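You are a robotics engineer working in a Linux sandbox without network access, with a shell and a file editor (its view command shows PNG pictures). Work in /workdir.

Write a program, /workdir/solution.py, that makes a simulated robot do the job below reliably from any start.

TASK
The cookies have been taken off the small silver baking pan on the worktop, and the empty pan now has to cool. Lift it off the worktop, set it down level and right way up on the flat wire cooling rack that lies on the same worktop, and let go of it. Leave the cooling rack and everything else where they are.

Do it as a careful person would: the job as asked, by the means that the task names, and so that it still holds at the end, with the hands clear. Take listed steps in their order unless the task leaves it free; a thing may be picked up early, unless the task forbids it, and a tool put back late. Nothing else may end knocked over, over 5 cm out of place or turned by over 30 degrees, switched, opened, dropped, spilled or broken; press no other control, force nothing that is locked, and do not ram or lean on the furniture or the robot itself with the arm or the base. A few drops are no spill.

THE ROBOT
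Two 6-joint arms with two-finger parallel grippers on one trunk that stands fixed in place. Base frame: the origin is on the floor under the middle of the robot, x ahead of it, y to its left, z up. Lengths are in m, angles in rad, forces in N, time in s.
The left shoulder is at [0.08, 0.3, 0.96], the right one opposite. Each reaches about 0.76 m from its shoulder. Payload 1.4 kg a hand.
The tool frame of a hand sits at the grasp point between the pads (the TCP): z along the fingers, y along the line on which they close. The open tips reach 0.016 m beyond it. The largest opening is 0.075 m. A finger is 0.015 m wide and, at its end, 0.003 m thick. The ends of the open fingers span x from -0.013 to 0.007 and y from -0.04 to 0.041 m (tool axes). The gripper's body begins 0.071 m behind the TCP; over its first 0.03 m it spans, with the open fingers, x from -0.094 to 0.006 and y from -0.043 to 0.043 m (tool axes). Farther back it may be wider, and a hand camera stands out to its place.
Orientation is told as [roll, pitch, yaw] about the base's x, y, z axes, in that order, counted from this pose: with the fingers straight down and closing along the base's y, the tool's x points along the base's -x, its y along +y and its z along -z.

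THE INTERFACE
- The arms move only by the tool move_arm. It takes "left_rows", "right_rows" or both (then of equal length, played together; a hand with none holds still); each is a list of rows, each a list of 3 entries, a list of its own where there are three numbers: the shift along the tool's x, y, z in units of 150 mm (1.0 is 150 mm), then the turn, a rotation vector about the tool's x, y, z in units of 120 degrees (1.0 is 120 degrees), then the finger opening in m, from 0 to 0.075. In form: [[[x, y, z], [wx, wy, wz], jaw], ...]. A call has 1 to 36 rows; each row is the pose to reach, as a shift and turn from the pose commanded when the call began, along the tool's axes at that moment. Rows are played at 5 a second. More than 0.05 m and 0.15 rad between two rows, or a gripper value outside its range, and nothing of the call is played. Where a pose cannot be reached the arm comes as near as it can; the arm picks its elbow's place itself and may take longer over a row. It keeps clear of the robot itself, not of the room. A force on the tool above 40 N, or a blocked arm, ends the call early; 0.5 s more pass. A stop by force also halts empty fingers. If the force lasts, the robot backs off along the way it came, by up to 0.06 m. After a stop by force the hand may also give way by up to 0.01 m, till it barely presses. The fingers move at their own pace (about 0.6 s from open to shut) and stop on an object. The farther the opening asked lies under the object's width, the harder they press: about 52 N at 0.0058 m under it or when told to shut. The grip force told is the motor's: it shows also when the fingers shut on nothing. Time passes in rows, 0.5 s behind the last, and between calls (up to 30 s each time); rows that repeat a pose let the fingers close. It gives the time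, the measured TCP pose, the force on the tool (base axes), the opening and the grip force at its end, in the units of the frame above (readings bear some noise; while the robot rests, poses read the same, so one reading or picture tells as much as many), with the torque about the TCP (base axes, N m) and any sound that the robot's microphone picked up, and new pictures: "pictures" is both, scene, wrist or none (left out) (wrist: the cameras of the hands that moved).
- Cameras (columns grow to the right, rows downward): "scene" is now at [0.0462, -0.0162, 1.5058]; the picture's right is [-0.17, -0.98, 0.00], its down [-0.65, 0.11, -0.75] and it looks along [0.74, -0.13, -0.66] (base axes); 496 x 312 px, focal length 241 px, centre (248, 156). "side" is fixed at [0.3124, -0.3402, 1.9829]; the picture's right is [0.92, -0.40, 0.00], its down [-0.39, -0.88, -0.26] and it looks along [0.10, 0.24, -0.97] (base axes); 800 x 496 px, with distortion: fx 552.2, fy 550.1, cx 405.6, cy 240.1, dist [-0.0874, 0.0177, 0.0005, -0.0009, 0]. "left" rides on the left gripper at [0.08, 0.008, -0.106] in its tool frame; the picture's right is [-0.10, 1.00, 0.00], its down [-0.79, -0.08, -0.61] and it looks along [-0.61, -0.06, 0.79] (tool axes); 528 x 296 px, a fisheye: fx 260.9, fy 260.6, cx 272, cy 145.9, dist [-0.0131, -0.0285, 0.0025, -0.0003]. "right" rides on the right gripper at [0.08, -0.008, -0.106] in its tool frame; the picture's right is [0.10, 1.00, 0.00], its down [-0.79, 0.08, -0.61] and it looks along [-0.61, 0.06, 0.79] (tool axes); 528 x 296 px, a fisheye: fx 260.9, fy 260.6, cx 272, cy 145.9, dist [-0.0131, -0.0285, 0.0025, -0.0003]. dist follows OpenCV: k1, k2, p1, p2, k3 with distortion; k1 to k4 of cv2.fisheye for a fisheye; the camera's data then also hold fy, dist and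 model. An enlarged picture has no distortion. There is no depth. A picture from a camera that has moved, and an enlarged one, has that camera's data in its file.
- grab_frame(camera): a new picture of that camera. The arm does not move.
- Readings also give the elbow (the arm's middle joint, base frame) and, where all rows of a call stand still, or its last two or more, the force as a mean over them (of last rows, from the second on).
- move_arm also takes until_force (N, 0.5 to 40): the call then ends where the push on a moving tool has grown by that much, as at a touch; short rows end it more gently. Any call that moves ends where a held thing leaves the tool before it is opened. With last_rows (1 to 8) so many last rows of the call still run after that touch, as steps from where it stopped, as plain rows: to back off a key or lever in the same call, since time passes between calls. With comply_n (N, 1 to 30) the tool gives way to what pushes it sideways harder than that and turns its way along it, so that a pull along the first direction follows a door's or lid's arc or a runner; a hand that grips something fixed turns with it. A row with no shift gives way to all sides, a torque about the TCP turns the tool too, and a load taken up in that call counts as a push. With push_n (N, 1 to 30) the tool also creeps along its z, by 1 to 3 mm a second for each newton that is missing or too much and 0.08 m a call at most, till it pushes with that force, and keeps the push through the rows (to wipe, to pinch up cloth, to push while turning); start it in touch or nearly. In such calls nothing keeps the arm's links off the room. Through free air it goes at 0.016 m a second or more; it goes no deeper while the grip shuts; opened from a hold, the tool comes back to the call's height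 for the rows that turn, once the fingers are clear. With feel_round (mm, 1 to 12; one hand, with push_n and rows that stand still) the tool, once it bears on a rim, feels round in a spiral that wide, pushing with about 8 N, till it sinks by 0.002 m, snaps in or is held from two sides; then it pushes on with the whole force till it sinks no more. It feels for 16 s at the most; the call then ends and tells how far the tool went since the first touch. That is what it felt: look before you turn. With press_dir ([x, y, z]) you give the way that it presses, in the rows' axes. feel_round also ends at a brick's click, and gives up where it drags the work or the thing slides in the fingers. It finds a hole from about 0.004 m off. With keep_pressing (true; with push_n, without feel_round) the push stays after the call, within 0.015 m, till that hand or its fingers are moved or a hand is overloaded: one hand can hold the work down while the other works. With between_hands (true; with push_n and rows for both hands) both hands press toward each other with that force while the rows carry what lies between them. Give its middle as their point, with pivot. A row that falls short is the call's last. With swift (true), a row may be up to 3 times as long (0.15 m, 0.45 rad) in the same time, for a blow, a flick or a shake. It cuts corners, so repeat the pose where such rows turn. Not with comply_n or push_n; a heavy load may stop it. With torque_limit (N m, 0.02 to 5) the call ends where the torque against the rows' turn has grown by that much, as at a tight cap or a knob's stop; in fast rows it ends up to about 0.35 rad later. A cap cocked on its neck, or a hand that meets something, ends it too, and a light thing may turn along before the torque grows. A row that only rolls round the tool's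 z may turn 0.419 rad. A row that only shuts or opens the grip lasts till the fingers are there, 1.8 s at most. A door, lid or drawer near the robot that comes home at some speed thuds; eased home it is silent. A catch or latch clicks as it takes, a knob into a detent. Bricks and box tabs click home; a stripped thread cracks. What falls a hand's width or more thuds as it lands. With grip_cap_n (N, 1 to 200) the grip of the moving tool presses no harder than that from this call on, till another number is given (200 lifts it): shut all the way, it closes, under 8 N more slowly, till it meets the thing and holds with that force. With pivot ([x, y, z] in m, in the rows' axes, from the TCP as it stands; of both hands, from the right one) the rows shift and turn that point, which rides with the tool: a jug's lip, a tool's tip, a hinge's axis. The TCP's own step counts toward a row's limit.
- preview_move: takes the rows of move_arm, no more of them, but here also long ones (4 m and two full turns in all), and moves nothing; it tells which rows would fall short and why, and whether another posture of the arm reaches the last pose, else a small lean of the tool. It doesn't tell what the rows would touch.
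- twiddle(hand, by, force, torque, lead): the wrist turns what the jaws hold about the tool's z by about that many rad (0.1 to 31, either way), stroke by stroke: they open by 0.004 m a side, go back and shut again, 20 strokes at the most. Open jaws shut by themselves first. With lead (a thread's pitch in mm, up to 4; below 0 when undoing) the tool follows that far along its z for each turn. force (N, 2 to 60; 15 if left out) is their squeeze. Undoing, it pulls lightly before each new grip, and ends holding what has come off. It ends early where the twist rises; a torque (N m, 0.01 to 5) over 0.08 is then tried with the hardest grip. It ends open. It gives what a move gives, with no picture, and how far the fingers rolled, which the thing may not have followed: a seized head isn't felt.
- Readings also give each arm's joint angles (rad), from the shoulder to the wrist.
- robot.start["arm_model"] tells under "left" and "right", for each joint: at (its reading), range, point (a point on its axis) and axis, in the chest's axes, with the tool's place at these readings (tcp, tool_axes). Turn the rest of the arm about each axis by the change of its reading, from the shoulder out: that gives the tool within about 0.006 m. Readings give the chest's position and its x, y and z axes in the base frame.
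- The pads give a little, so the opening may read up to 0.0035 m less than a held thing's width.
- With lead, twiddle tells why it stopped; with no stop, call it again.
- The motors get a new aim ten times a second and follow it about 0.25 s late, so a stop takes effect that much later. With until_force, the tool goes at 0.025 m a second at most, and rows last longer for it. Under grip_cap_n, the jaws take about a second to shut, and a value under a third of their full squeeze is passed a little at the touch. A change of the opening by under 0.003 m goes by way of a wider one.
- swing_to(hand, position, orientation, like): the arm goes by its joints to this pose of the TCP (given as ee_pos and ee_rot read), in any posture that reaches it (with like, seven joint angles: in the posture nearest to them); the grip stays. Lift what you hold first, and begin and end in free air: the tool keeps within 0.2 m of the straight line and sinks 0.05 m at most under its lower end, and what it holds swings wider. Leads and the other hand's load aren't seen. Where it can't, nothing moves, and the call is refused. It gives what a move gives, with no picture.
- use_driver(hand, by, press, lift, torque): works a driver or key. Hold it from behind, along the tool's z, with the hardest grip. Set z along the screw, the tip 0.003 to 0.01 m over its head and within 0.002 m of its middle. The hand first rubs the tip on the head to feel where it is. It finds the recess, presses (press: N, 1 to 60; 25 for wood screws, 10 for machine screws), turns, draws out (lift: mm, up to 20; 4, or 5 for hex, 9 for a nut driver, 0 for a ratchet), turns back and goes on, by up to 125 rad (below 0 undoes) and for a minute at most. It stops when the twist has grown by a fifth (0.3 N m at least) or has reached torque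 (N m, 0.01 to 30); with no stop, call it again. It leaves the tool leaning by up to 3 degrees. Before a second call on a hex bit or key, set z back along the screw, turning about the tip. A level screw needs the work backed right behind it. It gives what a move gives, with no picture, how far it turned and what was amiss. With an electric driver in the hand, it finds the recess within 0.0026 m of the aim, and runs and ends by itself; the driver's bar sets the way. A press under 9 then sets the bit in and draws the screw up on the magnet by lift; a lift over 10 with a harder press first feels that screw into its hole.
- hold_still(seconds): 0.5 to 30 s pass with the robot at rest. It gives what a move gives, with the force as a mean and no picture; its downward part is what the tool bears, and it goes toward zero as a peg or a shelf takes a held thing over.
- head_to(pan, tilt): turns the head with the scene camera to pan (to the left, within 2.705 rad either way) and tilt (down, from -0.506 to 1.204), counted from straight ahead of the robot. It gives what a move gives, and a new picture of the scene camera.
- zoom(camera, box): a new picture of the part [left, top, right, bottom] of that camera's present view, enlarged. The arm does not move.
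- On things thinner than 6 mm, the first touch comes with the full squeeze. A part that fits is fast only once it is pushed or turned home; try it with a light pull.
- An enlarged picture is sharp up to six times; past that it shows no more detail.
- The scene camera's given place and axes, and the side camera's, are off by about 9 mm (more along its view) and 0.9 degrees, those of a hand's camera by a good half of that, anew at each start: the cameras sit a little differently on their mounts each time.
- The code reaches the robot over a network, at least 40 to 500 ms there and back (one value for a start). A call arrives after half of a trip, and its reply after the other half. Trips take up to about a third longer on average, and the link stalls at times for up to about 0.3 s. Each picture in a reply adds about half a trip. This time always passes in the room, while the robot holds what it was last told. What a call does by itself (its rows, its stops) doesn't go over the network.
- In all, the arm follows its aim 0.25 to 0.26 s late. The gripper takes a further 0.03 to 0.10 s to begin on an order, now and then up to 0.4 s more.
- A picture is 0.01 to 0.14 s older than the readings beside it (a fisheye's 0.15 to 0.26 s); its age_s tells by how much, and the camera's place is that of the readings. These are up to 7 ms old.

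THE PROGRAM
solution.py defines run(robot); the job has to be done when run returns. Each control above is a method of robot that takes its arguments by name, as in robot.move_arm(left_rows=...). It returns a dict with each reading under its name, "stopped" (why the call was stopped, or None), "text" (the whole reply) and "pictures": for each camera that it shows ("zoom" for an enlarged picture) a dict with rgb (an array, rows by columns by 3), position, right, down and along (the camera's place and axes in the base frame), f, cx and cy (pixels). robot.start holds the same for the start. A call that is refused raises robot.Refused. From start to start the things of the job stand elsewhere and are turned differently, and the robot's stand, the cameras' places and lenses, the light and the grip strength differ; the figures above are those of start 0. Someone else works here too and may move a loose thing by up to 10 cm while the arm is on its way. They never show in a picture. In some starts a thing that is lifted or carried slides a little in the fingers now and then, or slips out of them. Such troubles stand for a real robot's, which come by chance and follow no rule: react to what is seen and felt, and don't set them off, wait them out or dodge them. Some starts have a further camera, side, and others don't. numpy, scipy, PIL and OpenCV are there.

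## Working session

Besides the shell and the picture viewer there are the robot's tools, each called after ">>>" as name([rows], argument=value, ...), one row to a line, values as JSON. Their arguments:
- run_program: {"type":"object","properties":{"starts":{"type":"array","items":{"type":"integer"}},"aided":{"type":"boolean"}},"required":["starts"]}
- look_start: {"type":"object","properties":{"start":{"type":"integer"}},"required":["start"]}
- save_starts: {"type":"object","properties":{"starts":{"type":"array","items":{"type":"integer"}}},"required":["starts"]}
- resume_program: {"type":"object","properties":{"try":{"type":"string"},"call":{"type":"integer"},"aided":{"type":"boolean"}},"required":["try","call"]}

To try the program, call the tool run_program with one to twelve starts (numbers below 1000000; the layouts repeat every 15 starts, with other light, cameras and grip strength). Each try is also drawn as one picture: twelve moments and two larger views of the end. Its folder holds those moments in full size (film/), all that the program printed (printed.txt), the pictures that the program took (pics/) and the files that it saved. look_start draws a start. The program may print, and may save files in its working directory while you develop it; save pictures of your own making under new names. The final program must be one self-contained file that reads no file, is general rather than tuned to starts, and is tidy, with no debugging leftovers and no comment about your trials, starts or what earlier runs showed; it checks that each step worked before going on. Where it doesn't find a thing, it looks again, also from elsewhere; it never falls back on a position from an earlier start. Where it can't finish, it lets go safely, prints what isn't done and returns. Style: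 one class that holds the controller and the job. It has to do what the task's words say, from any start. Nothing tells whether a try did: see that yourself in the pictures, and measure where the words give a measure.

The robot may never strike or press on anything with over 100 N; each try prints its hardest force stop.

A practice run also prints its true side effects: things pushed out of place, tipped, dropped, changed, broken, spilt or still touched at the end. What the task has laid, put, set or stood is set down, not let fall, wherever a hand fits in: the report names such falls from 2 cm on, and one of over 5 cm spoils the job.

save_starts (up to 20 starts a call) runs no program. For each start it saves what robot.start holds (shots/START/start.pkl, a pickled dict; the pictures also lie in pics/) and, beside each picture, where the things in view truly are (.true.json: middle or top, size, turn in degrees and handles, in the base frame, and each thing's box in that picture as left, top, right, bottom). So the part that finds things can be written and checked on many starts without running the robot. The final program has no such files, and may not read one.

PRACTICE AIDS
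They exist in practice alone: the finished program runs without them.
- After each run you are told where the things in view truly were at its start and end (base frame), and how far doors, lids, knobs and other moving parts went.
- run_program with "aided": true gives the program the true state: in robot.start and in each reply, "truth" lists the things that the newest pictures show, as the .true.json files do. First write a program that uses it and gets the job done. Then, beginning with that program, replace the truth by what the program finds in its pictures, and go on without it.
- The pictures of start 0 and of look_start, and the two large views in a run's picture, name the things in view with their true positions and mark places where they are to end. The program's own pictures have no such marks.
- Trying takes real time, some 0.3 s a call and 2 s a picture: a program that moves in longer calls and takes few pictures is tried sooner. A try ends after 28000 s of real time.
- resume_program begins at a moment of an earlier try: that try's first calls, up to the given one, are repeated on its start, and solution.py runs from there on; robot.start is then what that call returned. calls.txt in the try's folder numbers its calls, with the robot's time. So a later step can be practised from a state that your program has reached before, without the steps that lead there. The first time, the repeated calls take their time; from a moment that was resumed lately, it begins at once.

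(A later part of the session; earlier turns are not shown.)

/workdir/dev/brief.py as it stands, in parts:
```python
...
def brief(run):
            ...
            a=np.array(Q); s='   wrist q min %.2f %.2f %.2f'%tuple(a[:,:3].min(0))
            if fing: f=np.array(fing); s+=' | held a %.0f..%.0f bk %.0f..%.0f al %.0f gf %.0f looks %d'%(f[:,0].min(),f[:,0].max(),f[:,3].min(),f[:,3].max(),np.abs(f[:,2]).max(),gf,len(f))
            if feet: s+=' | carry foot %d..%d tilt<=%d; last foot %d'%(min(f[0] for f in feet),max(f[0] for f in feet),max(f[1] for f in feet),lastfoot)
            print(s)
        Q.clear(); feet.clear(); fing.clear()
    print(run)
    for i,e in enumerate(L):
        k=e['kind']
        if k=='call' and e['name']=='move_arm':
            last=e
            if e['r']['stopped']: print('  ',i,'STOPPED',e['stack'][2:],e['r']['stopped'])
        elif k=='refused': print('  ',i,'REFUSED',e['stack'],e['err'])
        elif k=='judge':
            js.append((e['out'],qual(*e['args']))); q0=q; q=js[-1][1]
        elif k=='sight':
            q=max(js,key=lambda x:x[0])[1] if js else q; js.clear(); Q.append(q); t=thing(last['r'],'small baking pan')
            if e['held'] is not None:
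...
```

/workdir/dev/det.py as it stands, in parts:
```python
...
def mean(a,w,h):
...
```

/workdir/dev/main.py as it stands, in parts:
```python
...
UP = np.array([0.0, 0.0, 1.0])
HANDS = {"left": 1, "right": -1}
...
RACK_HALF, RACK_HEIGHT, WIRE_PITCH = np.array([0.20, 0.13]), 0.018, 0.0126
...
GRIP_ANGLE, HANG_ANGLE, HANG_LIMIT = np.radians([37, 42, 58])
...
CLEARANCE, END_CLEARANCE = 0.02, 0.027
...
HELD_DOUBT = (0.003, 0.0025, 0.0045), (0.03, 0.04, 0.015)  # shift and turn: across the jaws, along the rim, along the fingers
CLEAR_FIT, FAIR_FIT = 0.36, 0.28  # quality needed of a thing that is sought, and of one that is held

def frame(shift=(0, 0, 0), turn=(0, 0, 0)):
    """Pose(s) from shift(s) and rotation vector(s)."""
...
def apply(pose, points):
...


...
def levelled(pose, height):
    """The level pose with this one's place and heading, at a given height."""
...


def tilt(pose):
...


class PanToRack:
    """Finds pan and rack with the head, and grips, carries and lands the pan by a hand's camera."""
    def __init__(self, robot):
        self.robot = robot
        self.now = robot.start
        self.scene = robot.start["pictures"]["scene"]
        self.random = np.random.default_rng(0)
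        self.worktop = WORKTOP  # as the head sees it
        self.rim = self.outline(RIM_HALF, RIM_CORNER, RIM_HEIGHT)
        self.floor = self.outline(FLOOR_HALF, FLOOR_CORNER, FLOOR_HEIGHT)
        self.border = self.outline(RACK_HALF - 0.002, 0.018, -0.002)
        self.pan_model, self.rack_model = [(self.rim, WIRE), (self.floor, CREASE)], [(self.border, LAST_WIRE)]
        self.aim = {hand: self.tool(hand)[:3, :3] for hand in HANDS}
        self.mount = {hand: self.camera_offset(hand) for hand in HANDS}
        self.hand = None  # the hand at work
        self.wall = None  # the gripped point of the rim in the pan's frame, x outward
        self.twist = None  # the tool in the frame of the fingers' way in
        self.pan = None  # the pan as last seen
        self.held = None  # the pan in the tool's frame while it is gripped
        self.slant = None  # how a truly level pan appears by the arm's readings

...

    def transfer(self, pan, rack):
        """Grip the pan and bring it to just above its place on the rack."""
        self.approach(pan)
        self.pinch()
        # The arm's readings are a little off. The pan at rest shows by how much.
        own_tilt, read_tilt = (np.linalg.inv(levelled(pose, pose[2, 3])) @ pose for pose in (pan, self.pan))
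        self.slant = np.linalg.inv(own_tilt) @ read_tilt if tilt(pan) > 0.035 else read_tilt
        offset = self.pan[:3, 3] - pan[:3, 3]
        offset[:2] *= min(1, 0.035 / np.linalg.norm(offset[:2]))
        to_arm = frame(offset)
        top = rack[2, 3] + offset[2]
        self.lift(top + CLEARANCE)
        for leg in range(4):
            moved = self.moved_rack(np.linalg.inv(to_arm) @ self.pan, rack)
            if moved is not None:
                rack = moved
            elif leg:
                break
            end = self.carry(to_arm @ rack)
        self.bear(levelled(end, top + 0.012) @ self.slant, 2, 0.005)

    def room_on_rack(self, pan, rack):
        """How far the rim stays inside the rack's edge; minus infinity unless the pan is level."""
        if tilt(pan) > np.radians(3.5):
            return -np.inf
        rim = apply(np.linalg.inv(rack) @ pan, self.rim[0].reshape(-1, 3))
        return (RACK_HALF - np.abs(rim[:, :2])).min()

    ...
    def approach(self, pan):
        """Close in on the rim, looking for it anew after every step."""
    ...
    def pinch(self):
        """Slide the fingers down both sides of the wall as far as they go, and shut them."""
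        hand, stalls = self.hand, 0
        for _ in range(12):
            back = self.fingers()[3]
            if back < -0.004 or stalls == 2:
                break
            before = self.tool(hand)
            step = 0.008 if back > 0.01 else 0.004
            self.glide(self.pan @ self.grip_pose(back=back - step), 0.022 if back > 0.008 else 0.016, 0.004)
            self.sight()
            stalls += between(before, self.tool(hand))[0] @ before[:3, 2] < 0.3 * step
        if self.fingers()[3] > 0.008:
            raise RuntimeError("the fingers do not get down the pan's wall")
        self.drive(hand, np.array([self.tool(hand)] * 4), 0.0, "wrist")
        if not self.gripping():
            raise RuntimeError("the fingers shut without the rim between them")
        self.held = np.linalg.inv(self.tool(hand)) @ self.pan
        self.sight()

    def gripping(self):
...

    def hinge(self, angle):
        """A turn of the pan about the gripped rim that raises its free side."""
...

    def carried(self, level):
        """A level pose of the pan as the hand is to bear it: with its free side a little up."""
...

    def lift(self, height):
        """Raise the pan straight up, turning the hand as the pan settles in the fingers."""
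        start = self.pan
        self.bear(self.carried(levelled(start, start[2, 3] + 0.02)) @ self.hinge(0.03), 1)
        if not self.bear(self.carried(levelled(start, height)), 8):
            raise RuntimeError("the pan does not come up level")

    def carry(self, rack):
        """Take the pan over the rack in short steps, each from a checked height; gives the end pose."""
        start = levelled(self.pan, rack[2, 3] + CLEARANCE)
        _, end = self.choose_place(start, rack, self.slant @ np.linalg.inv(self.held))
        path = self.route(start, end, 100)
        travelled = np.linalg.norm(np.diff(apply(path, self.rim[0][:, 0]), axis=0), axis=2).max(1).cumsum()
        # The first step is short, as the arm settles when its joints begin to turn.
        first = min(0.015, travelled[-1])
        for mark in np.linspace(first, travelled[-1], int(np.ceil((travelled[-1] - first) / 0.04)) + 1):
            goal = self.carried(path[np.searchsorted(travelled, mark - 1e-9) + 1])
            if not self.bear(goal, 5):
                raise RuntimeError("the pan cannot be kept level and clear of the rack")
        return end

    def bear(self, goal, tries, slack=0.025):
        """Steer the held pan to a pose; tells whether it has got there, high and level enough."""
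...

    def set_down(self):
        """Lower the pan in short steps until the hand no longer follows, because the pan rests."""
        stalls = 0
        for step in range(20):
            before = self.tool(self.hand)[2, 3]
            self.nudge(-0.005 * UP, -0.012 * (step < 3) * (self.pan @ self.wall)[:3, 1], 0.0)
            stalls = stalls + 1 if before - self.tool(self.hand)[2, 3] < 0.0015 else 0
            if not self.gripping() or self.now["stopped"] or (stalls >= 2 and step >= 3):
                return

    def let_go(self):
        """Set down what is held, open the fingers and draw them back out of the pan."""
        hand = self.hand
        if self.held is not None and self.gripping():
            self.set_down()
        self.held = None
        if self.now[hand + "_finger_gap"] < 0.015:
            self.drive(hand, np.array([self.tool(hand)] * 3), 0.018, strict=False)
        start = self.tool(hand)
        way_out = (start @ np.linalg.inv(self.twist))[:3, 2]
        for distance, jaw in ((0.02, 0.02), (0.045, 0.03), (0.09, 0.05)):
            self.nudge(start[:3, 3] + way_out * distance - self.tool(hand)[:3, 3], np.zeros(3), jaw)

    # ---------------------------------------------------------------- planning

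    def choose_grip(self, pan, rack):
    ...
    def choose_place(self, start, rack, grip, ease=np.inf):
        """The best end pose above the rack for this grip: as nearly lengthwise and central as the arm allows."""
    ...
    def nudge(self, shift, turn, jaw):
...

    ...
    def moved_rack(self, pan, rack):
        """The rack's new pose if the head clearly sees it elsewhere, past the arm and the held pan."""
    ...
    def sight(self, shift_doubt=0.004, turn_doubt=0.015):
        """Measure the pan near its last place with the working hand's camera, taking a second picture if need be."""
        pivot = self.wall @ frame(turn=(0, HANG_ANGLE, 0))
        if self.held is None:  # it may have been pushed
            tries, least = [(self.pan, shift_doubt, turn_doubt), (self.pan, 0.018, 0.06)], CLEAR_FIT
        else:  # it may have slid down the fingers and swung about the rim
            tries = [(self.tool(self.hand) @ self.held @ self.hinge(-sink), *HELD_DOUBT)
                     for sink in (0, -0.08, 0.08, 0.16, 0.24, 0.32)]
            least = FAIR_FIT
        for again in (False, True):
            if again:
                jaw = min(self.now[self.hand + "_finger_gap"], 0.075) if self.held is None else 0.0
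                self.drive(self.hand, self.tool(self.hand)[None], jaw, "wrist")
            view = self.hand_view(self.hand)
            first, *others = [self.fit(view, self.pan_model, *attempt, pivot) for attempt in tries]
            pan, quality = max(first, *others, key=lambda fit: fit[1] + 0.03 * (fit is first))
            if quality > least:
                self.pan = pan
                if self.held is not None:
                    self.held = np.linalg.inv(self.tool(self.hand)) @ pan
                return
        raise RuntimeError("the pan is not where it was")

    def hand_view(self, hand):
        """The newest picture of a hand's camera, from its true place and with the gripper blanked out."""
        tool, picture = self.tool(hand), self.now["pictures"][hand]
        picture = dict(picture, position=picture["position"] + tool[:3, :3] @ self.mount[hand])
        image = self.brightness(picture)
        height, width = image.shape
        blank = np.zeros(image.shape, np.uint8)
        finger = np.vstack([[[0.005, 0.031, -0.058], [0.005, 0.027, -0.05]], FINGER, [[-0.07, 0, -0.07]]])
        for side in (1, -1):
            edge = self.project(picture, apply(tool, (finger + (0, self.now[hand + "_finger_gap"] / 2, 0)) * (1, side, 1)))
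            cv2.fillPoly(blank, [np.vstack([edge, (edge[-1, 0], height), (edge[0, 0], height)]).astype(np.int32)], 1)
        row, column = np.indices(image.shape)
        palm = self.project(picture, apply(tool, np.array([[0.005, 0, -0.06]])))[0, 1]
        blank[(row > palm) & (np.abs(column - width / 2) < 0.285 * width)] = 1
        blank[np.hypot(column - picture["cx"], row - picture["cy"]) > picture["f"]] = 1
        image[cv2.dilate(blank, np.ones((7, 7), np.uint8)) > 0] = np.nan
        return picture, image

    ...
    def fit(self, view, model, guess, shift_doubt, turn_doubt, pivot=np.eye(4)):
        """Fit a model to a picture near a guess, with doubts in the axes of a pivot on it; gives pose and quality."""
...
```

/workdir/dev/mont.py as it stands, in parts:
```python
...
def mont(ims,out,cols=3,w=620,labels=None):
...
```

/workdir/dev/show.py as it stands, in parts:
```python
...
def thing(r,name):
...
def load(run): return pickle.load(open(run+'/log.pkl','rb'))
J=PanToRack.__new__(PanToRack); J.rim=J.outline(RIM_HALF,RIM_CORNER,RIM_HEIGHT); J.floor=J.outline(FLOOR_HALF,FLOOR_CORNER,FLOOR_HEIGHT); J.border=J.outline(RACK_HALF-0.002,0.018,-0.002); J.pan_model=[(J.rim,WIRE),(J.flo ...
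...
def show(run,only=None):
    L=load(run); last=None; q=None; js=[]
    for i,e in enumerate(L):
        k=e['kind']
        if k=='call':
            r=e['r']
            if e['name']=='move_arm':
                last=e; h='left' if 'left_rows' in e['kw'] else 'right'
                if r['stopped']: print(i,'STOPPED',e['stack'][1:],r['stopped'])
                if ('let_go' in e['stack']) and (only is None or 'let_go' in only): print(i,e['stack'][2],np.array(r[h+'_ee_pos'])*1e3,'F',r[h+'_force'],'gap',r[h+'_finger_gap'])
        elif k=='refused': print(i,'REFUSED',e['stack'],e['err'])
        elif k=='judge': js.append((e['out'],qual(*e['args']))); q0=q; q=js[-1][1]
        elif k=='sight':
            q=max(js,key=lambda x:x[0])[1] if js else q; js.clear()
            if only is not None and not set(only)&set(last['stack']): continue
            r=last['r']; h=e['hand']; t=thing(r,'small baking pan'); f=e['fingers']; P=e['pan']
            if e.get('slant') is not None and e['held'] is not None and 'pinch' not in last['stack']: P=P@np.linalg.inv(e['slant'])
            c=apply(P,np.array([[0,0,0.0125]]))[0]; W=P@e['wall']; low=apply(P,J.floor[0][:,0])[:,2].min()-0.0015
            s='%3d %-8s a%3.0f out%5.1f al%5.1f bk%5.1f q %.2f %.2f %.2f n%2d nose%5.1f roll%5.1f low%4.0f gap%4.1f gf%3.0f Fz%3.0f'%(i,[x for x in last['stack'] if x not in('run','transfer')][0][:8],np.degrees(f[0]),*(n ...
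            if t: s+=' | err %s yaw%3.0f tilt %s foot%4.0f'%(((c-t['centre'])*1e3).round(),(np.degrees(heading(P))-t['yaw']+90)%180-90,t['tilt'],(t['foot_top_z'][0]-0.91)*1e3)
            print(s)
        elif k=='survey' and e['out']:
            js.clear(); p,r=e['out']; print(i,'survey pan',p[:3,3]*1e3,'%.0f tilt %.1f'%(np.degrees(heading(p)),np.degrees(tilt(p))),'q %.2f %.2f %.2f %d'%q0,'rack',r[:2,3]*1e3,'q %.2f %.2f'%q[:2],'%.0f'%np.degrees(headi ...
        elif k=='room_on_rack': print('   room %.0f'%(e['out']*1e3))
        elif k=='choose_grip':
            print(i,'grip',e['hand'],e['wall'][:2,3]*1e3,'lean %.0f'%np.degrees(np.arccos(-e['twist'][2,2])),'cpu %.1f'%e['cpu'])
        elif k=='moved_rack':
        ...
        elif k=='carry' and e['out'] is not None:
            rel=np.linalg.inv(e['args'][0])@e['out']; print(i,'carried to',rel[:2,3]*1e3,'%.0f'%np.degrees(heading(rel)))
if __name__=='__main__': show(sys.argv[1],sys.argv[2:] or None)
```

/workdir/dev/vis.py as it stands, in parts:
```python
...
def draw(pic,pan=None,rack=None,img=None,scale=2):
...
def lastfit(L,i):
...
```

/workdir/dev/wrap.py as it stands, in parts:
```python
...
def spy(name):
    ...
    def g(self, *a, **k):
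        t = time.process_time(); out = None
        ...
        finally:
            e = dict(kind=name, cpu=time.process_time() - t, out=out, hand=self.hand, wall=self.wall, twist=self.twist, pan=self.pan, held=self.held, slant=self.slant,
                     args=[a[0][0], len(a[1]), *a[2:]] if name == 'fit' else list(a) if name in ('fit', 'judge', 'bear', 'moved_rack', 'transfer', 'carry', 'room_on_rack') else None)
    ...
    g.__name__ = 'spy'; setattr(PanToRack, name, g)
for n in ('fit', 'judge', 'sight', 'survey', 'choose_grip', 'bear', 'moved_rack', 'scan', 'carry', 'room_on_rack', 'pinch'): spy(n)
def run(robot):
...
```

```bash
cd /workdir; python3 dev/show.py runs/014_start12 approach pinch let_go | head -24; python3 dev/show.py runs/014_start23 pinch lift carry let_go | head -36;  python3 dev/show.py runs/014_start24 lift carry bear let_go | head -40
```

```text
19 survey pan [ 663.8 -119.3  907. ] 18 tilt 0.4 q 0.60 0.53 0.33 36 rack [591.9 197.1] q 0.57 0.51 1 cpu 2.8 scans [41.1 40.  12.4  1.6 29.9 30.9]
   room -312
21 grip right [-127.8    0. ] lean 23 cpu 1.2
 27 approach a 37 out-20.2 al 13.3 bk110.3 q 0.50 0.42 0.14 n16 nose -0.7 roll  0.3 low -13 gap75.0 gf  0 Fz -2 | err [ -4.  10. -11.] yaw  0 tilt 0 foot   0
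 33 approach a 38 out -8.5 al -1.2 bk 75.0 q 0.46 0.36 0.16 n16 nose -0.8 roll  0.3 low -15 gap75.0 gf  0 Fz  1 | err [ -2.  11. -13.] yaw -0 tilt 0 foot   0
 39 approach a 37 out  2.9 al  1.0 bk 43.7 q 0.47 0.29 0.16 n17 nose -1.2 roll  0.1 low -14 gap50.0 gf  0 Fz  1 | err [ -2.  12. -11.] yaw -0 tilt 0 foot   0
 45 approach a 37 out  6.3 al -2.4 bk 22.9 q 0.41 0.24 0.19 n17 nose -1.4 roll -0.1 low -13 gap30.0 gf  0 Fz -0 | err [-2.  9. -9.] yaw -0 tilt 0 foot   0
 51 approach a 37 out -2.8 al -1.3 bk 28.6 q 0.45 0.30 0.17 n18 nose -0.9 roll  0.4 low -12 gap30.0 gf  0 Fz -1 | err [ -1.   8. -10.] yaw -1 tilt 0 foot   0
 57 pinch    a 38 out -3.7 al  0.2 bk 22.9 q 0.42 0.29 0.18 n18 nose -1.3 roll  0.4 low -14 gap22.0 gf  0 Fz  1 | err [ -1.   9. -11.] yaw -1 tilt 0 foot   0
 63 pinch    a 37 out -1.3 al  1.7 bk 14.2 q 0.44 0.26 0.18 n19 nose -1.3 roll  0.3 low -13 gap22.0 gf  0 Fz  2 | err [ -3.  11. -10.] yaw -0 tilt 0 foot   0
 74 pinch    a 36 out  3.9 al  1.4 bk  5.4 q 0.37 0.23 0.19 n19 nose -1.3 roll  0.3 low -13 gap22.0 gf  0 Fz -1 | err [ -3.  11. -10.] yaw -0 tilt 0 foot   0
76 let_go [ 517.5 -153.6  936.9] F [2.2, 0.1, -1.0] gap 0.0198
77 let_go [ 500.  -159.5  967.3] F [3.6, 2.2, 0.7] gap 0.0298
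78 let_go [ 472.2 -167.1  997.9] F [0.8, 0.2, -1.3] gap 0.0498
96 survey pan [ 661.  -119.7  907.4] 19 tilt 0.3 q 0.59 0.52 0.31 36 rack [591.5 196.9] q 0.58 0.53 1 cpu 3.4 scans [45.1 45.  11.2  1.6 30.6 31.5]
   room -312
98 grip right [-127.8    0. ] lean 23 cpu 1.2
104 approach a 38 out-18.0 al  8.2 bk103.5 q 0.51 0.43 0.15 n16 nose -0.9 roll  0.5 low -10 gap74.8 gf  0 Fz -1 | err [-4.  5. -8.] yaw  0 tilt 0 foot   0
110 approach a 38 out -5.9 al -0.6 bk 73.3 q 0.47 0.36 0.14 n17 nose -1.4 roll -0.0 low -12 gap74.8 gf  0 Fz  2 | err [-3.  6. -9.] yaw  1 tilt 0 foot   0
116 approach a 37 out  7.2 al -0.8 bk 40.6 q 0.47 0.29 0.15 n17 nose -1.8 roll -0.1 low -12 gap49.8 gf  0 Fz -1 | err [-2.  6. -8.] yaw  1 tilt 0 foot   0
122 approach a 37 out -3.2 al  1.2 bk 45.3 q 0.45 0.28 0.18 n18 nose -1.6 roll  0.1 low -12 gap49.8 gf  0 Fz -1 | err [-3.  6. -8.] yaw  0 tilt 0 foot   0
128 approach a 38 out -3.5 al -1.1 bk 31.2 q 0.46 0.32 0.16 n18 nose -1.7 roll -0.2 low -12 gap29.8 gf  0 Fz  1 | err [-2.  6. -8.] yaw  0 tilt 0 foot   0
134 approach a 37 out  0.2 al -0.9 bk 29.4 q 0.43 0.27 0.19 n18 nose -1.6 roll -0.2 low -12 gap29.8 gf  0 Fz  1 | err [-1.  6. -8.] yaw  1 tilt 0 foot   0
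140 pinch    a 36 out  3.9 al -0.8 bk 20.0 q 0.38 0.24 0.19 n15 nose -1.4 roll -0.3 low -12 gap21.8 gf  0 Fz  1 | err [-1.  6. -8.] yaw  1 tilt 0 foot   0
19 survey pan [554.8 -81.7 906.4] 83 tilt 1.2 q 0.61 0.44 0.32 36 rack [576.7 250.9] q 0.54 0.46 0 cpu 3.4 scans [ 9.8 23.2 11.1  0.8 16.5 23. ]
   room -339
21 grip left [ 0.  97.8] lean 0 cpu 1.5
 51 pinch    a 36 out  1.8 al  0.7 bk 17.4 q 0.61 0.46 0.31 n15 nose  0.5 roll  1.7 low   3 gap22.0 gf  0 Fz -2 | err [-1. -5.  7.] yaw -1 tilt 0 foot   0
 57 pinch    a 37 out  1.1 al  0.2 bk 11.1 q 0.65 0.48 0.34 n18 nose -0.0 roll  1.6 low   3 gap22.0 gf  0 Fz -0 | err [ 1. -7.  7.] yaw -1 tilt 0 foot   0
 63 pinch    a 37 out  1.6 al  1.7 bk  1.6 q 0.63 0.51 0.34 n18 nose  0.1 roll  1.9 low   2 gap22.0 gf  0 Fz -1 | err [ 1. -4.  7.] yaw -1 tilt 0 foot   0
 69 pinch    a 37 out -2.1 al  3.0 bk -4.3 q 0.64 0.49 0.33 n15 nose  0.2 roll  2.2 low   2 gap16.1 gf  0 Fz  1 | err [-0. -2.  7.] yaw -1 tilt 0 foot   0
 83 pinch    a 37 out  0.7 al  3.4 bk -5.1 q 0.61 0.45 0.31 n14 nose  0.2 roll  1.9 low   3 gap 7.4 gf 60 Fz  1 | err [-0. -2.  8.] yaw -1 tilt 0 foot   0
 98 lift     a 37 out  1.2 al  3.3 bk -2.9 q 0.64 0.51 0.33 n14 nose  0.4 roll  0.3 low   6 gap 7.4 gf 60 Fz -0 | err [-0. -5.  8.] yaw -2 tilt 0 foot   0
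113 lift     a 44 out  1.0 al  3.0 bk -3.2 q 0.61 0.41 0.32 n13 nose -7.8 roll -1.2 low  16 gap 7.4 gf 60 Fz -4 | err [ 0. -5.  7.] yaw -2 tilt 8 foot   5
127 lift     a 44 out  0.5 al  2.8 bk -3.1 q 0.67 0.56 0.32 n13 nose -0.1 roll -0.3 low  34 gap 7.4 gf 60 Fz -2 | err [-1. -5.  9.] yaw -2 tilt 1 foot  23
141 lift     a 45 out  1.0 al  3.0 bk -5.3 q 0.66 0.51 0.31 n13 nose  0.3 roll -1.1 low  39 gap 7.4 gf 60 Fz -4 | err [-1. -5. 10.] yaw -2 tilt 1 foot  29
146 moved_rack [17. 17.] [-3.  1.] -0 
160 carry    a 65 out  1.6 al  2.8 bk -2.9 q 0.56 0.40 0.39 n12 nose-15.7 roll  0.4 low  18 gap 7.4 gf 60 Fz -1 | err [-6.  2. 15.] yaw -1 tilt 17 foot  -5
163 let_go [475.5 -71.5 997.5] F [1.9, -5.3, 0.4] gap 0.0071
164 let_go [475.9 -71.3 996.8] F [0.7, -2.2, 0.3] gap 0.0071
165 let_go [476.  -71.2 996.4] F [-2.3, 1.6, -2.0] gap 0.0071
166 let_go [475.9 -71.1 996.3] F [0.9, -3.5, 2.4] gap 0.0071
167 let_go [474.9 -72.  996.3] F [-0.7, -0.1, -0.3] gap 0.0183
168 let_go [465.5 -67.  998.2] F [2.2, -3.2, 0.3] gap 0.0201
169 let_go [ 440.9  -63.8 1020.5] F [0.1, -0.1, -1.4] gap 0.0304
170 let_go [ 407.7  -59.9 1055.3] F [0.4, -0.7, -2.0] gap 0.0502
188 survey pan [560.8 -70.  905.4] 83 tilt 1.3 q 0.61 0.44 0.32 36 rack [578.4 251.3] q 0.53 0.42 0 cpu 3.1 scans [ 8.3 26.9  9.4  0.8 18.5 21.2]
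   room -328
190 grip left [ 0.  97.8] lean 0 cpu 1.5
220 pinch    a 37 out  1.4 al  0.6 bk 17.3 q 0.63 0.46 0.33 n18 nose  0.4 roll  1.4 low   3 gap22.0 gf  0 Fz -1 | err [ 1. -8.  6.] yaw -2 tilt 0 foot   0
226 pinch    a 37 out  0.2 al  1.5 bk  8.4 q 0.63 0.49 0.32 n18 nose  0.5 roll  1.4 low   3 gap22.0 gf  0 Fz  0 | err [ 1. -7.  7.] yaw -1 tilt 0 foot   0
232 pinch    a 37 out -0.1 al  0.8 bk  5.0 q 0.63 0.53 0.31 n16 nose  0.6 roll  1.6 low   2 gap22.0 gf  0 Fz  1 | err [ 2. -6.  6.] yaw -2 tilt 0 foot   0
238 pinch    a 37 out -1.7 al  0.9 bk  1.8 q 0.64 0.49 0.31 n15 nose  0.6 roll  1.8 low   2 gap16.1 gf  0 Fz  2 | err [ 2. -6.  6.] yaw -2 tilt 0 foot   0
244 pinch    a 37 out  1.8 al  2.1 bk -4.8 q 0.63 0.46 0.32 n14 nose  0.5 roll  2.1 low   1 gap16.1 gf  0 Fz  3 | err [ 2. -5.  7.] yaw -2 tilt 0 foot   0
258 pinch    a 38 out  1.0 al  1.6 bk -5.5 q 0.63 0.50 0.32 n13 nose  0.4 roll  2.1 low   2 gap 7.4 gf 60 Fz  3 | err [ 1. -3.  7.] yaw -1 tilt 0 foot   0
273 lift     a 38 out  1.2 al  1.9 bk -6.2 q 0.65 0.51 0.31 n13 nose -0.1 roll -0.2 low   8 gap 7.4 gf 60 Fz -2 | err [-0. -5.  8.] yaw -1 tilt 0 foot   0
288 lift     a 42 out  0.2 al  1.5 bk -3.1 q 0.67 0.54 0.31 n13 nose -5.2 roll -0.7 low  18 gap 7.4 gf 60 Fz -4 | err [ 2. -6.  6.] yaw -1 tilt 6 foot   7
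302 lift     a 43 out  0.9 al  1.1 bk -4.8 q 0.69 0.59 0.31 n13 nose -0.8 roll -0.7 low  33 gap 7.4 gf 60 Fz -2 | err [ 0. -6.  8.] yaw -2 tilt 1 foot  24
316 lift     a 43 out  1.2 al  1.1 bk -5.7 q 0.69 0.57 0.32 n13 nose  0.8 roll -0.3 low  46 gap 7.4 gf 60 Fz -1 | err [ 0. -5. 10.] yaw -1 tilt 0 foot  37
321 moved_rack [15.6 15.6] [-5.  3.] -0 
19 survey pan [ 524.8 -220.7  893.7] 88 tilt 1.0 q 0.63 0.52 0.38 36 rack [546.1 184.1] q 0.53 0.44 90 cpu 3.2 scans [25.5 13.6 10.1  1.2 19.1 23. ]
   room -335
21 grip right [ 0.  97.8] lean 23 cpu 1.2
104 lift     a 37 out -0.5 al  2.1 bk -6.4 q 0.46 0.41 0.30 n14 nose -0.7 roll  0.3 low  14 gap 7.7 gf 52 Fz -4 | err [-3. -7. 14.] yaw -5 tilt 1 foot   0
119 lift     a 44 out  0.7 al  2.7 bk -6.6 q 0.47 0.38 0.26 n12 nose -8.3 roll  0.2 low  14 gap 7.7 gf 52 Fz -5 | err [-2. -6. 14.] yaw -5 tilt 8 foot  -2
133 lift     a 43 out  0.6 al  2.1 bk -6.7 q 0.48 0.46 0.32 n13 nose  0.6 roll  0.2 low  50 gap 7.7 gf 52 Fz -2 | err [-4. -8. 17.] yaw -5 tilt 1 foot  33
138 moved_rack [22.7 22.7] [-3.  1.] -0 
152 carry    a 44 out  0.3 al  1.9 bk -7.4 q 0.50 0.50 0.30 n13 nose  1.6 roll  0.8 low  52 gap 7.7 gf 52 Fz -2 | err [-5. -7. 17.] yaw -6 tilt 2 foot  33
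167 carry    a 44 out  0.8 al  1.8 bk -7.0 q 0.49 0.47 0.30 n12 nose  1.1 roll  0.6 low  48 gap 7.7 gf 52 Fz -3 | err [-5. -6. 17.] yaw -5 tilt 2 foot  28
182 carry    a 44 out -0.1 al  2.7 bk -7.4 q 0.47 0.44 0.32 n12 nose  1.7 roll -0.1 low  56 gap 7.7 gf 52 Fz -4 | err [-6. -4. 18.] yaw -6 tilt 2 foot  34
197 carry    a 44 out  0.3 al  2.7 bk -6.7 q 0.50 0.48 0.33 n12 nose  1.6 roll -0.1 low  55 gap 7.7 gf 52 Fz -3 | err [-6. -2. 17.] yaw -5 tilt 3 foot  32
212 carry    a 44 out  0.3 al  2.4 bk -6.3 q 0.49 0.42 0.32 n13 nose  1.4 roll -0.1 low  55 gap 7.7 gf 52 Fz -3 | err [-7. -2. 18.] yaw -5 tilt 3 foot  31
227 carry    a 44 out -0.5 al  3.4 bk -7.3 q 0.51 0.47 0.32 n12 nose  1.3 roll  0.1 low  55 gap 7.7 gf 52 Fz -4 | err [-9. -0. 19.] yaw -5 tilt 3 foot  29
242 carry    a 44 out -0.7 al  3.4 bk -7.3 q 0.52 0.41 0.31 n11 nose  1.1 roll  0.3 low  54 gap 7.7 gf 52 Fz -4 | err [-10.   0.  19.] yaw -5 tilt 3 foot  28
257 carry    a 44 out -0.4 al  3.2 bk -7.8 q 0.54 0.43 0.31 n13 nose  0.7 roll  0.2 low  57 gap 7.7 gf 52 Fz -4 | err [-11.  -0.  20.] yaw -5 tilt 3 foot  30
272 carry    a 44 out  0.7 al  3.9 bk -9.2 q 0.53 0.42 0.28 n11 nose  0.2 roll -0.2 low  56 gap 7.7 gf 52 Fz -4 | err [-12.   1.  22.] yaw -6 tilt 3 foot  28
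287 carry    a 44 out  1.0 al  4.2 bk-10.4 q 0.48 0.34 0.30 n12 nose  0.9 roll -0.0 low  57 gap 7.7 gf 52 Fz -4 | err [-13.   0.  24.] yaw -6 tilt 3 foot  25
302 carry    a 45 out  0.6 al  4.7 bk-10.3 q 0.51 0.41 0.29 n12 nose  1.1 roll -0.1 low  58 gap 7.7 gf 52 Fz -1 | err [-14.   1.  24.] yaw -7 tilt 4 foot  25
317 carry    a 45 out  0.9 al  4.4 bk -9.8 q 0.48 0.41 0.28 n12 nose  0.9 roll -0.3 low  58 gap 7.7 gf 52 Fz -4 | err [-14.   1.  24.] yaw -6 tilt 4 foot  26
319 carried to [-0.  0.] 0
323 moved_rack [3. 3.] [-3.  3.] -0 
337 bear     a 45 out  2.3 al  4.1 bk-10.1 q 0.49 0.45 0.28 n12 nose -0.0 roll  0.1 low  50 gap 7.9 gf 52 Fz -1 | err [-13.  -1.  25.] yaw -7 tilt 3 foot  17
339 let_go [457.1 172.6 970.6] F [-2.9, -6.6, -1.9] gap 0.0079
340 let_go [457.7 173.6 969.5] F [-3.8, -6.4, -1.6] gap 0.0079
341 let_go [457.7 175.6 967.4] F [-7.6, -12.5, -2.8] gap 0.0079
342 let_go [459.  177.8 966.4] F [-0.2, 1.5, 1.9] gap 0.0079
343 let_go [460.3 179.8 964.9] F [0.4, 1.0, 1.9] gap 0.0079
344 let_go [461.7 181.  963.7] F [2.1, 3.4, 4.5] gap 0.0079
345 let_go [463.9 181.5 963.4] F [1.7, 4.3, 2.9] gap 0.0077
346 let_go [465.3 182.  965.3] F [1.7, 3.9, 1.3] gap 0.0178
347 let_go [455.6 179.4 965.6] F [5.2, 6.5, 1.3] gap 0.0198
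348 let_go [426.8 178.  987.9] F [3.9, 6.1, 0.0] gap 0.0299
349 let_go [ 397.4  177.5 1019.2] F [1.8, 0.0, -1.9] gap 0.0499
367 survey pan [565.5 189.8 906.4] 97 tilt 0.5 q 0.58 0.51 0.23 36 rack [550. 184.] q 0.54 0.50 90 cpu 2.8 scans [ 1.3 42.4 44.5  0.6  6.2  9.7]
   room 5Exception ignored on flushing sys.stdout:
BrokenPipeError: [Errno 32] Broken pipe
```

```bash
cd /workdir; cat > dev/look.py <<'E'
from vis import *
L=load(sys.argv[1]); ims=[]
for i in map(int,sys.argv[2:]):
    e=L[i]; f=lastfit(L,i); ims.append(draw(f['args'][0],e['pan']))
mont(ims,'pics/m0.png',2,800)
E
python3 dev/look.py runs/014_start23 141 160
cat > dev/down.py <<'E'
# commanded-vs-measured height through set-downs
from show import *; import glob
def tool(r,h): return frame(r[h+'_ee_pos'],Rotation.from_euler('xyz',r[h+'_ee_rot']).as_rotvec())@np.diag([-1.,1,-1,1])
for a in sys.argv[1:]:
  for run in sorted(glob.glob('runs/%s*'%a)):
    L=load(run); cmd={h:tool(L[0]['r'],h) for h in HANDS}; row=[]; prev=None; pre=None
    for e in L:
        if e['kind']=='call' and e['name']=='move_arm':
            h='left' if 'left_rows' in e['kw'] else 'right'; s,w,j=e['kw'][h+'_rows'][-1]
            cmd[h]=cmd[h]@frame(np.array(s)*.15,np.array(w)*np.radians(120)); m=tool(e['r'],h)
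            if e['r']['stopped']: cmd[h]=m
            t=thing(e['r'],'small baking pan')
            if 'set_down' in e['stack']: row.append('%.0f/%.0f'%((m[2,3]-prev[2,3])*1e3,(cmd[h][2,3]-m[2,3])*1e3))
            else:
                if row: print(run[5:],pre,' '.join(row),'| open %.0f'%((m[2,3]-prev[2,3])*1e3)); row=[]
                pre='foot %2.0f top %2.0f lag %3.0f |'%((t['foot_top_z'][0]-.91)*1e3,(t['foot_top_z'][1]-.935)*1e3,(cmd[h][2,3]-m[2,3])*1e3) if t else ''
            prev=m
E
python3 dev/down.py 012 013 014
```

```text
012_start0 foot 26 top 43 lag  20 | -5/20 -3/18 -1/13 -1/10 | open 2
012_start0 foot 24 top 37 lag  13 | -6/14 -0/9 -3/7 -1/3 -4/1 -3/-1 0/-6 -1/-10 | open 3
012_start2 foot 25 top 32 lag  21 | -3/19 -2/16 -0/11 -2/8 -3/7 -2/4 -1/0 -0/-4 | open 2
012_start3 foot 24 top 37 lag  22 | -6/23 -1/18 -2/15 -2/12 -2/9 -2/6 -3/4 -0/-1 -0/-6 | open 2
012_start3 foot 29 top 33 lag  22 | -4/21 -5/21 -2/18 -1/14 -1/10 | open 6
012_start4 foot 18 top 18 lag  22 | -1/18 -0/13 -0/9 -0/4 | open 4
012_start7 foot 29 top 33 lag  21 | -4/20 -5/20 -0/15 -0/10 | open 6
012_start7 foot 30 top 43 lag  30 | -1/26 -0/21 -2/18 -4/17 -5/17 -3/15 -1/12 -0/7 | open 3
013_start10 foot 26 top 31 lag  19 | -7/20 -0/16 -1/12 -1/8 | open 3
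013_start10 foot 28 top 37 lag  15 | -6/15 -3/14 -1/9 -1/5 | open 2
013_start11 foot 18 top 23 lag  22 | -0/17 0/12 -0/8 -0/3 | open 4
013_start12 foot 45 top 53 lag  27 | -4/26 -5/26 -1/22 -3/20 -7/22 -4/21 -2/19 -1/15 0/10 | open -0
013_start12 foot 18 top 18 lag -12 | -0/-17 -1/-21 -0/-26 -0/-31 | open -6
013_start12 foot 35 top 38 lag  18 | -5/18 -4/17 -3/15 -2/12 -3/10 -2/7 -1/3 -0/-2 | open 1
013_start13 foot 28 top 38 lag  21 | -7/23 -1/20 -1/15 -2/12 -2/9 -2/6 -1/2 -1/-1 | open 3
013_start13 foot 30 top 41 lag  22 | -4/21 -5/21 -4/20 -1/16 -1/12 | open 4
013_start13 foot 37 top 40 lag  20 | -5/20 -4/19 -5/18 -1/14 -4/13 -2/10 -0/5 -0/1 | open 3
013_start14 foot 35 top 41 lag  16 | -5/16 -2/14 -6/15 -3/12 -2/9 -0/5 -0/-0 | open 3
013_start6 foot -4 top 57 lag   5 | -1/1 -0/-4 -2/-7 -5/-7 -5/0 | open 0
013_start6 foot 33 top 38 lag  20 | -3/18 -5/18 -4/16 -2/13 -2/10 -1/6 -1/1 | open 5
014_start12 foot 23 top 30 lag  23 | -3/21 -2/18 -1/14 0/8 | open 1
014_start16 foot 30 top 38 lag  20 | -8/23 -1/19 -1/16 -3/13 -2/11 -3/9 -1/5 -0/0 | open 4
014_start20 foot 24 top 43 lag  17 | -4/16 -3/14 -1/10 -0/6 | open 5
014_start23 foot -5 top 56 lag  13 | 1/8 -1/4 -0/-1 -0/-6 | open 0
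014_start23 foot 32 top 46 lag   9 | -5/9 -7/11 -3/8 -2/5 -1/2 -1/-3 | open 2
014_start23 foot 29 top 37 lag  21 | -5/22 -3/20 -2/17 -2/14 -2/10 -1/6 -1/2 | open 4
014_start24 foot 17 top 35 lag  15 | -1/11 -1/7 -2/4 -1/0 -2/-3 -1/-7 -0/-12 | open 2
014_start6 foot 34 top 41 lag  18 | -6/19 -5/19 -2/16 -2/12 -1/9 -1/5 | open 3
```

View /workdir/pics/m0.png

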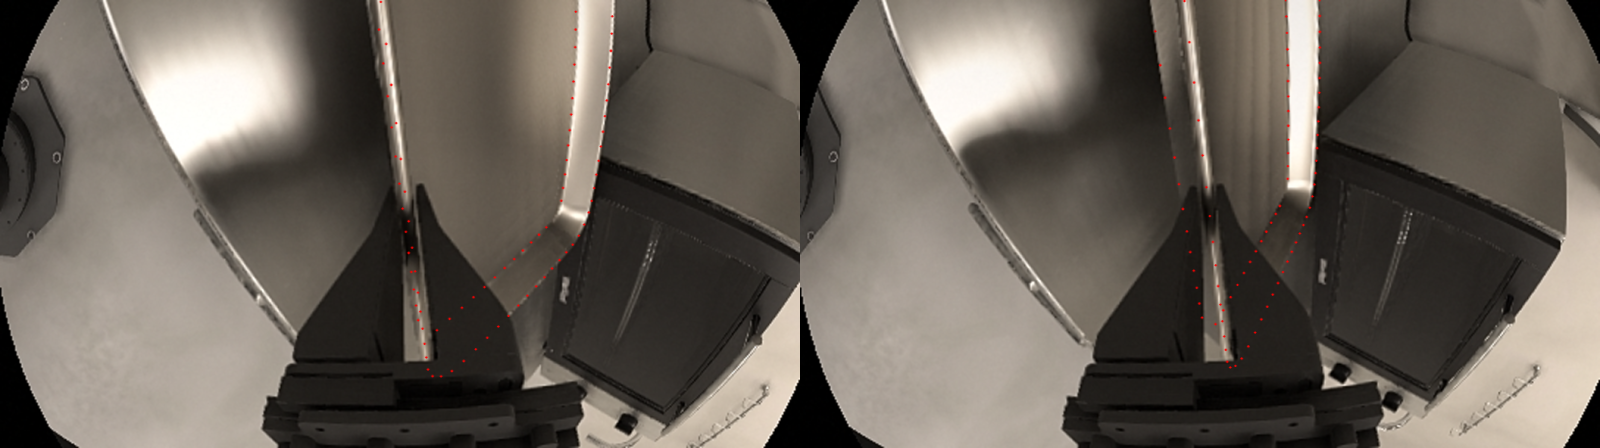

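```bash
cd /workdir; python3 - <<'E'
s=open('dev/main.py').read()
def rep(a,b):
    global s
    assert s.count(a)==1,(s.count(a),a); s=s.replace(a,b)
def block(start,end,new):
    global s
    a=s.index(start); b=s.index(end,a); s=s[:a]+new+s[b:]
block('    def transfer(self','    def room_on_rack','''    def transfer(self, pan, rack):
        """Grip the pan and bring it to just above its place on the rack."""
        self.approach(pan)
        self.pinch()
        # The arm's readings are a little off. The pan at rest shows by how much.
        own_tilt, read_tilt = (np.linalg.inv(levelled(pose, pose[2, 3])) @ pose for pose in (pan, self.pan))
        self.slant = np.linalg.inv(own_tilt) @ read_tilt if tilt(pan) > 0.035 else read_tilt
        offset = self.pan[:3, 3] - pan[:3, 3]
        offset[:2] *= min(1, 0.035 / np.linalg.norm(offset[:2]))
        self.rack = frame(offset) @ rack
        self.held = np.linalg.inv(self.tool(self.hand)) @ self.pan
        self.lift()
        for leg in range(4):
            moved = self.moved_rack(frame(-offset) @ self.pan, frame(-offset) @ self.rack)
            if moved is not None:
                self.rack = frame(offset) @ moved
            elif leg:
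                break
            end = self.carry()
        self.bear(levelled(end, self.rack[2, 3] + 0.012) @ self.slant, 2, 0.005)

''')
rep('''        self.held = np.linalg.inv(self.tool(hand)) @ self.pan
        self.sight()
''','''        self.sight()
''')
rep('''    def lift(self, height):''','''    def lift(self):''')
rep("self.carried(levelled(start, height)), 8)","self.carried(levelled(start, self.rack[2, 3] + CLEARANCE)), 8)")
rep('''    def carry(self, rack):''','''    def carry(self):''')
rep('''        start = levelled(self.pan, rack[2, 3] + CLEARANCE)
        _, end = self.choose_place(start, rack, self.slant''','''        start = levelled(self.pan, self.rack[2, 3] + CLEARANCE)
        _, end = self.choose_place(start, self.rack, self.slant''')
rep('''        self.held = None  # the pan in''','''        self.rack = None  # the rack by the arm's readings
        self.held = None  # the pan in''')
block('    def set_down(self','    def let_go','''    def set_down(self):
        """Lower the pan in short steps until the hand no longer follows, because the pan rests."""
        stalls = 0
        for step in range(30):
            before = self.tool(self.hand)[2, 3]
            self.nudge(-0.005 * UP, -0.02 * (step < 4) * (self.pan @ self.wall)[:3, 1], 0.0)
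            stalls = stalls + 1 if before - self.tool(self.hand)[2, 3] < 0.0015 else 0
            if not self.gripping() or self.now["stopped"]:
                return
            # The joints also stick where they turn back, so a short stall has to be confirmed by sight.
            if stalls >= 7 or (stalls >= 2 and step >= 3 and self.seen_lying()):
                return

    def seen_lying(self):
        """Whether the held pan's whole floor shows at the height of what is under it."""
        self.now = self.robot.grab_frame(camera=self.hand)
        try:
            self.sight()
        except RuntimeError:
            return False
        floor = apply(np.linalg.inv(self.rack) @ self.pan @ np.linalg.inv(self.slant), self.floor[0][:, 0])
        over_rack = (np.abs(floor[:, :2]) < RACK_HALF).all(1).any()
        return floor[:, 2].max() < 0.016 - (0 if over_rack else RACK_HEIGHT)

''')
block('        pivot = self.wall @ frame(turn=(0, HANG','    def hand_view','''        pivot = self.wall @ frame(turn=(0, HANG_ANGLE, 0))
        if self.held is None:  # it may have been pushed
            tries, least = [(self.pan, shift_doubt, turn_doubt), (self.pan, 0.018, 0.06)], CLEAR_FIT
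        else:  # it may have slid down the fingers and swung about the rim
            tries = [(self.tool(self.hand) @ self.held @ self.hinge(-sink), *HELD_DOUBT)
                     for sink in (0, -0.08, 0.08, 0.16, 0.24, 0.32)]
            least = FAIR_FIT
        for again in (False, True):
            if again:
                self.now = self.robot.grab_frame(camera=self.hand)
            view = self.hand_view(self.hand)
            poses, qualities = zip(*(self.fit(view, self.pan_model, *attempt, pivot) for attempt in tries))
            qualities = np.array(qualities)
            qualities[0] += 0.04  # what is expected needs less proof
            if qualities.max() > least:
                self.pan = poses[qualities.argmax()]
                if self.held is not None:
                    self.held = np.linalg.inv(self.tool(self.hand)) @ self.pan
                return
        raise RuntimeError("the pan is not where it was")

''')
rep("CLEAR_FIT, FAIR_FIT = 0.36, 0.28","CLEAR_FIT, FAIR_FIT = 0.36, 0.32")
open('dev/main.py','w').write(s)
for f in ('dev/show.py','dev/brief.py'):
    t=open(f).read()
    t=t.replace("if e['name']=='move_arm':\n                last=e;","if e['name']=='grab_frame': last=e\n            if e['name']=='move_arm':\n                last=e;").replace("if k=='call' and e['name']=='move_arm':","if k=='call' and e['name'] in('move_arm','grab_frame'):")
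    t=t.replace("rel=np.linalg.inv(e['args'][0])@e['out']; print(i,'carried","rel=np.linalg.inv(e['rack'])@e['out']; print(i,'carried")
    open(f,'w').write(t)
t=open('dev/wrap.py').read().replace("slant=self.slant,","slant=self.slant, rack=self.rack,").replace("'room_on_rack', 'pinch'): spy","'room_on_rack', 'pinch', 'seen_lying'): spy"); open('dev/wrap.py','w').write(t)
t=open('dev/down.py').read().replace("    for e in L:\n","    for e in L:\n        if e['kind']=='call' and e['name']=='grab_frame': tt=thing(e['r'],'small baking pan')\n        if e['kind']=='seen_lying':\n            fl=apply(np.linalg.inv(e['rack'])@e['pan']@np.linalg.inv(e['slant']),J.floor[0][:,0])[:,2]*1e3; row.append('[%s %.0f..%.0f true %s]'%('Y' if e['out'] else 'n',fl.min(),fl.max(),tt and '%.0f..%.0f'%((tt['foot_top_z'][0]-.928)*1e3,(tt['foot_top_z'][1]-.953)*1e3)))\n"); open('dev/down.py','w').write(t)
E
cat > dev/abort.py <<'E'

# forced early set-down once, at a pseudo-random overlap with the rack, to practise the recovery
_ch = PanToRack.check_hold
def _check(self):
    _ch(self)
    if not getattr(self, '_done', False):
        want = np.random.default_rng(int(abs(self.robot.start['right_ee_pos'][1]) * 1e5)).uniform(0.03, 0.4)
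        fl = apply(np.linalg.inv(self.rack) @ self.pan, self.floor[0].reshape(-1, 3))
        share = (np.abs(fl[:, :2]) < RACK_HALF).all(1).mean()
        if share > want:
            self._done = True; raise RuntimeError('forced abort at overlap %.2f' % share)
PanToRack.check_hold = _check
E
cat dev/main.py dev/wrap.py dev/abort.py > solution.py
```

```text
(no output)
```

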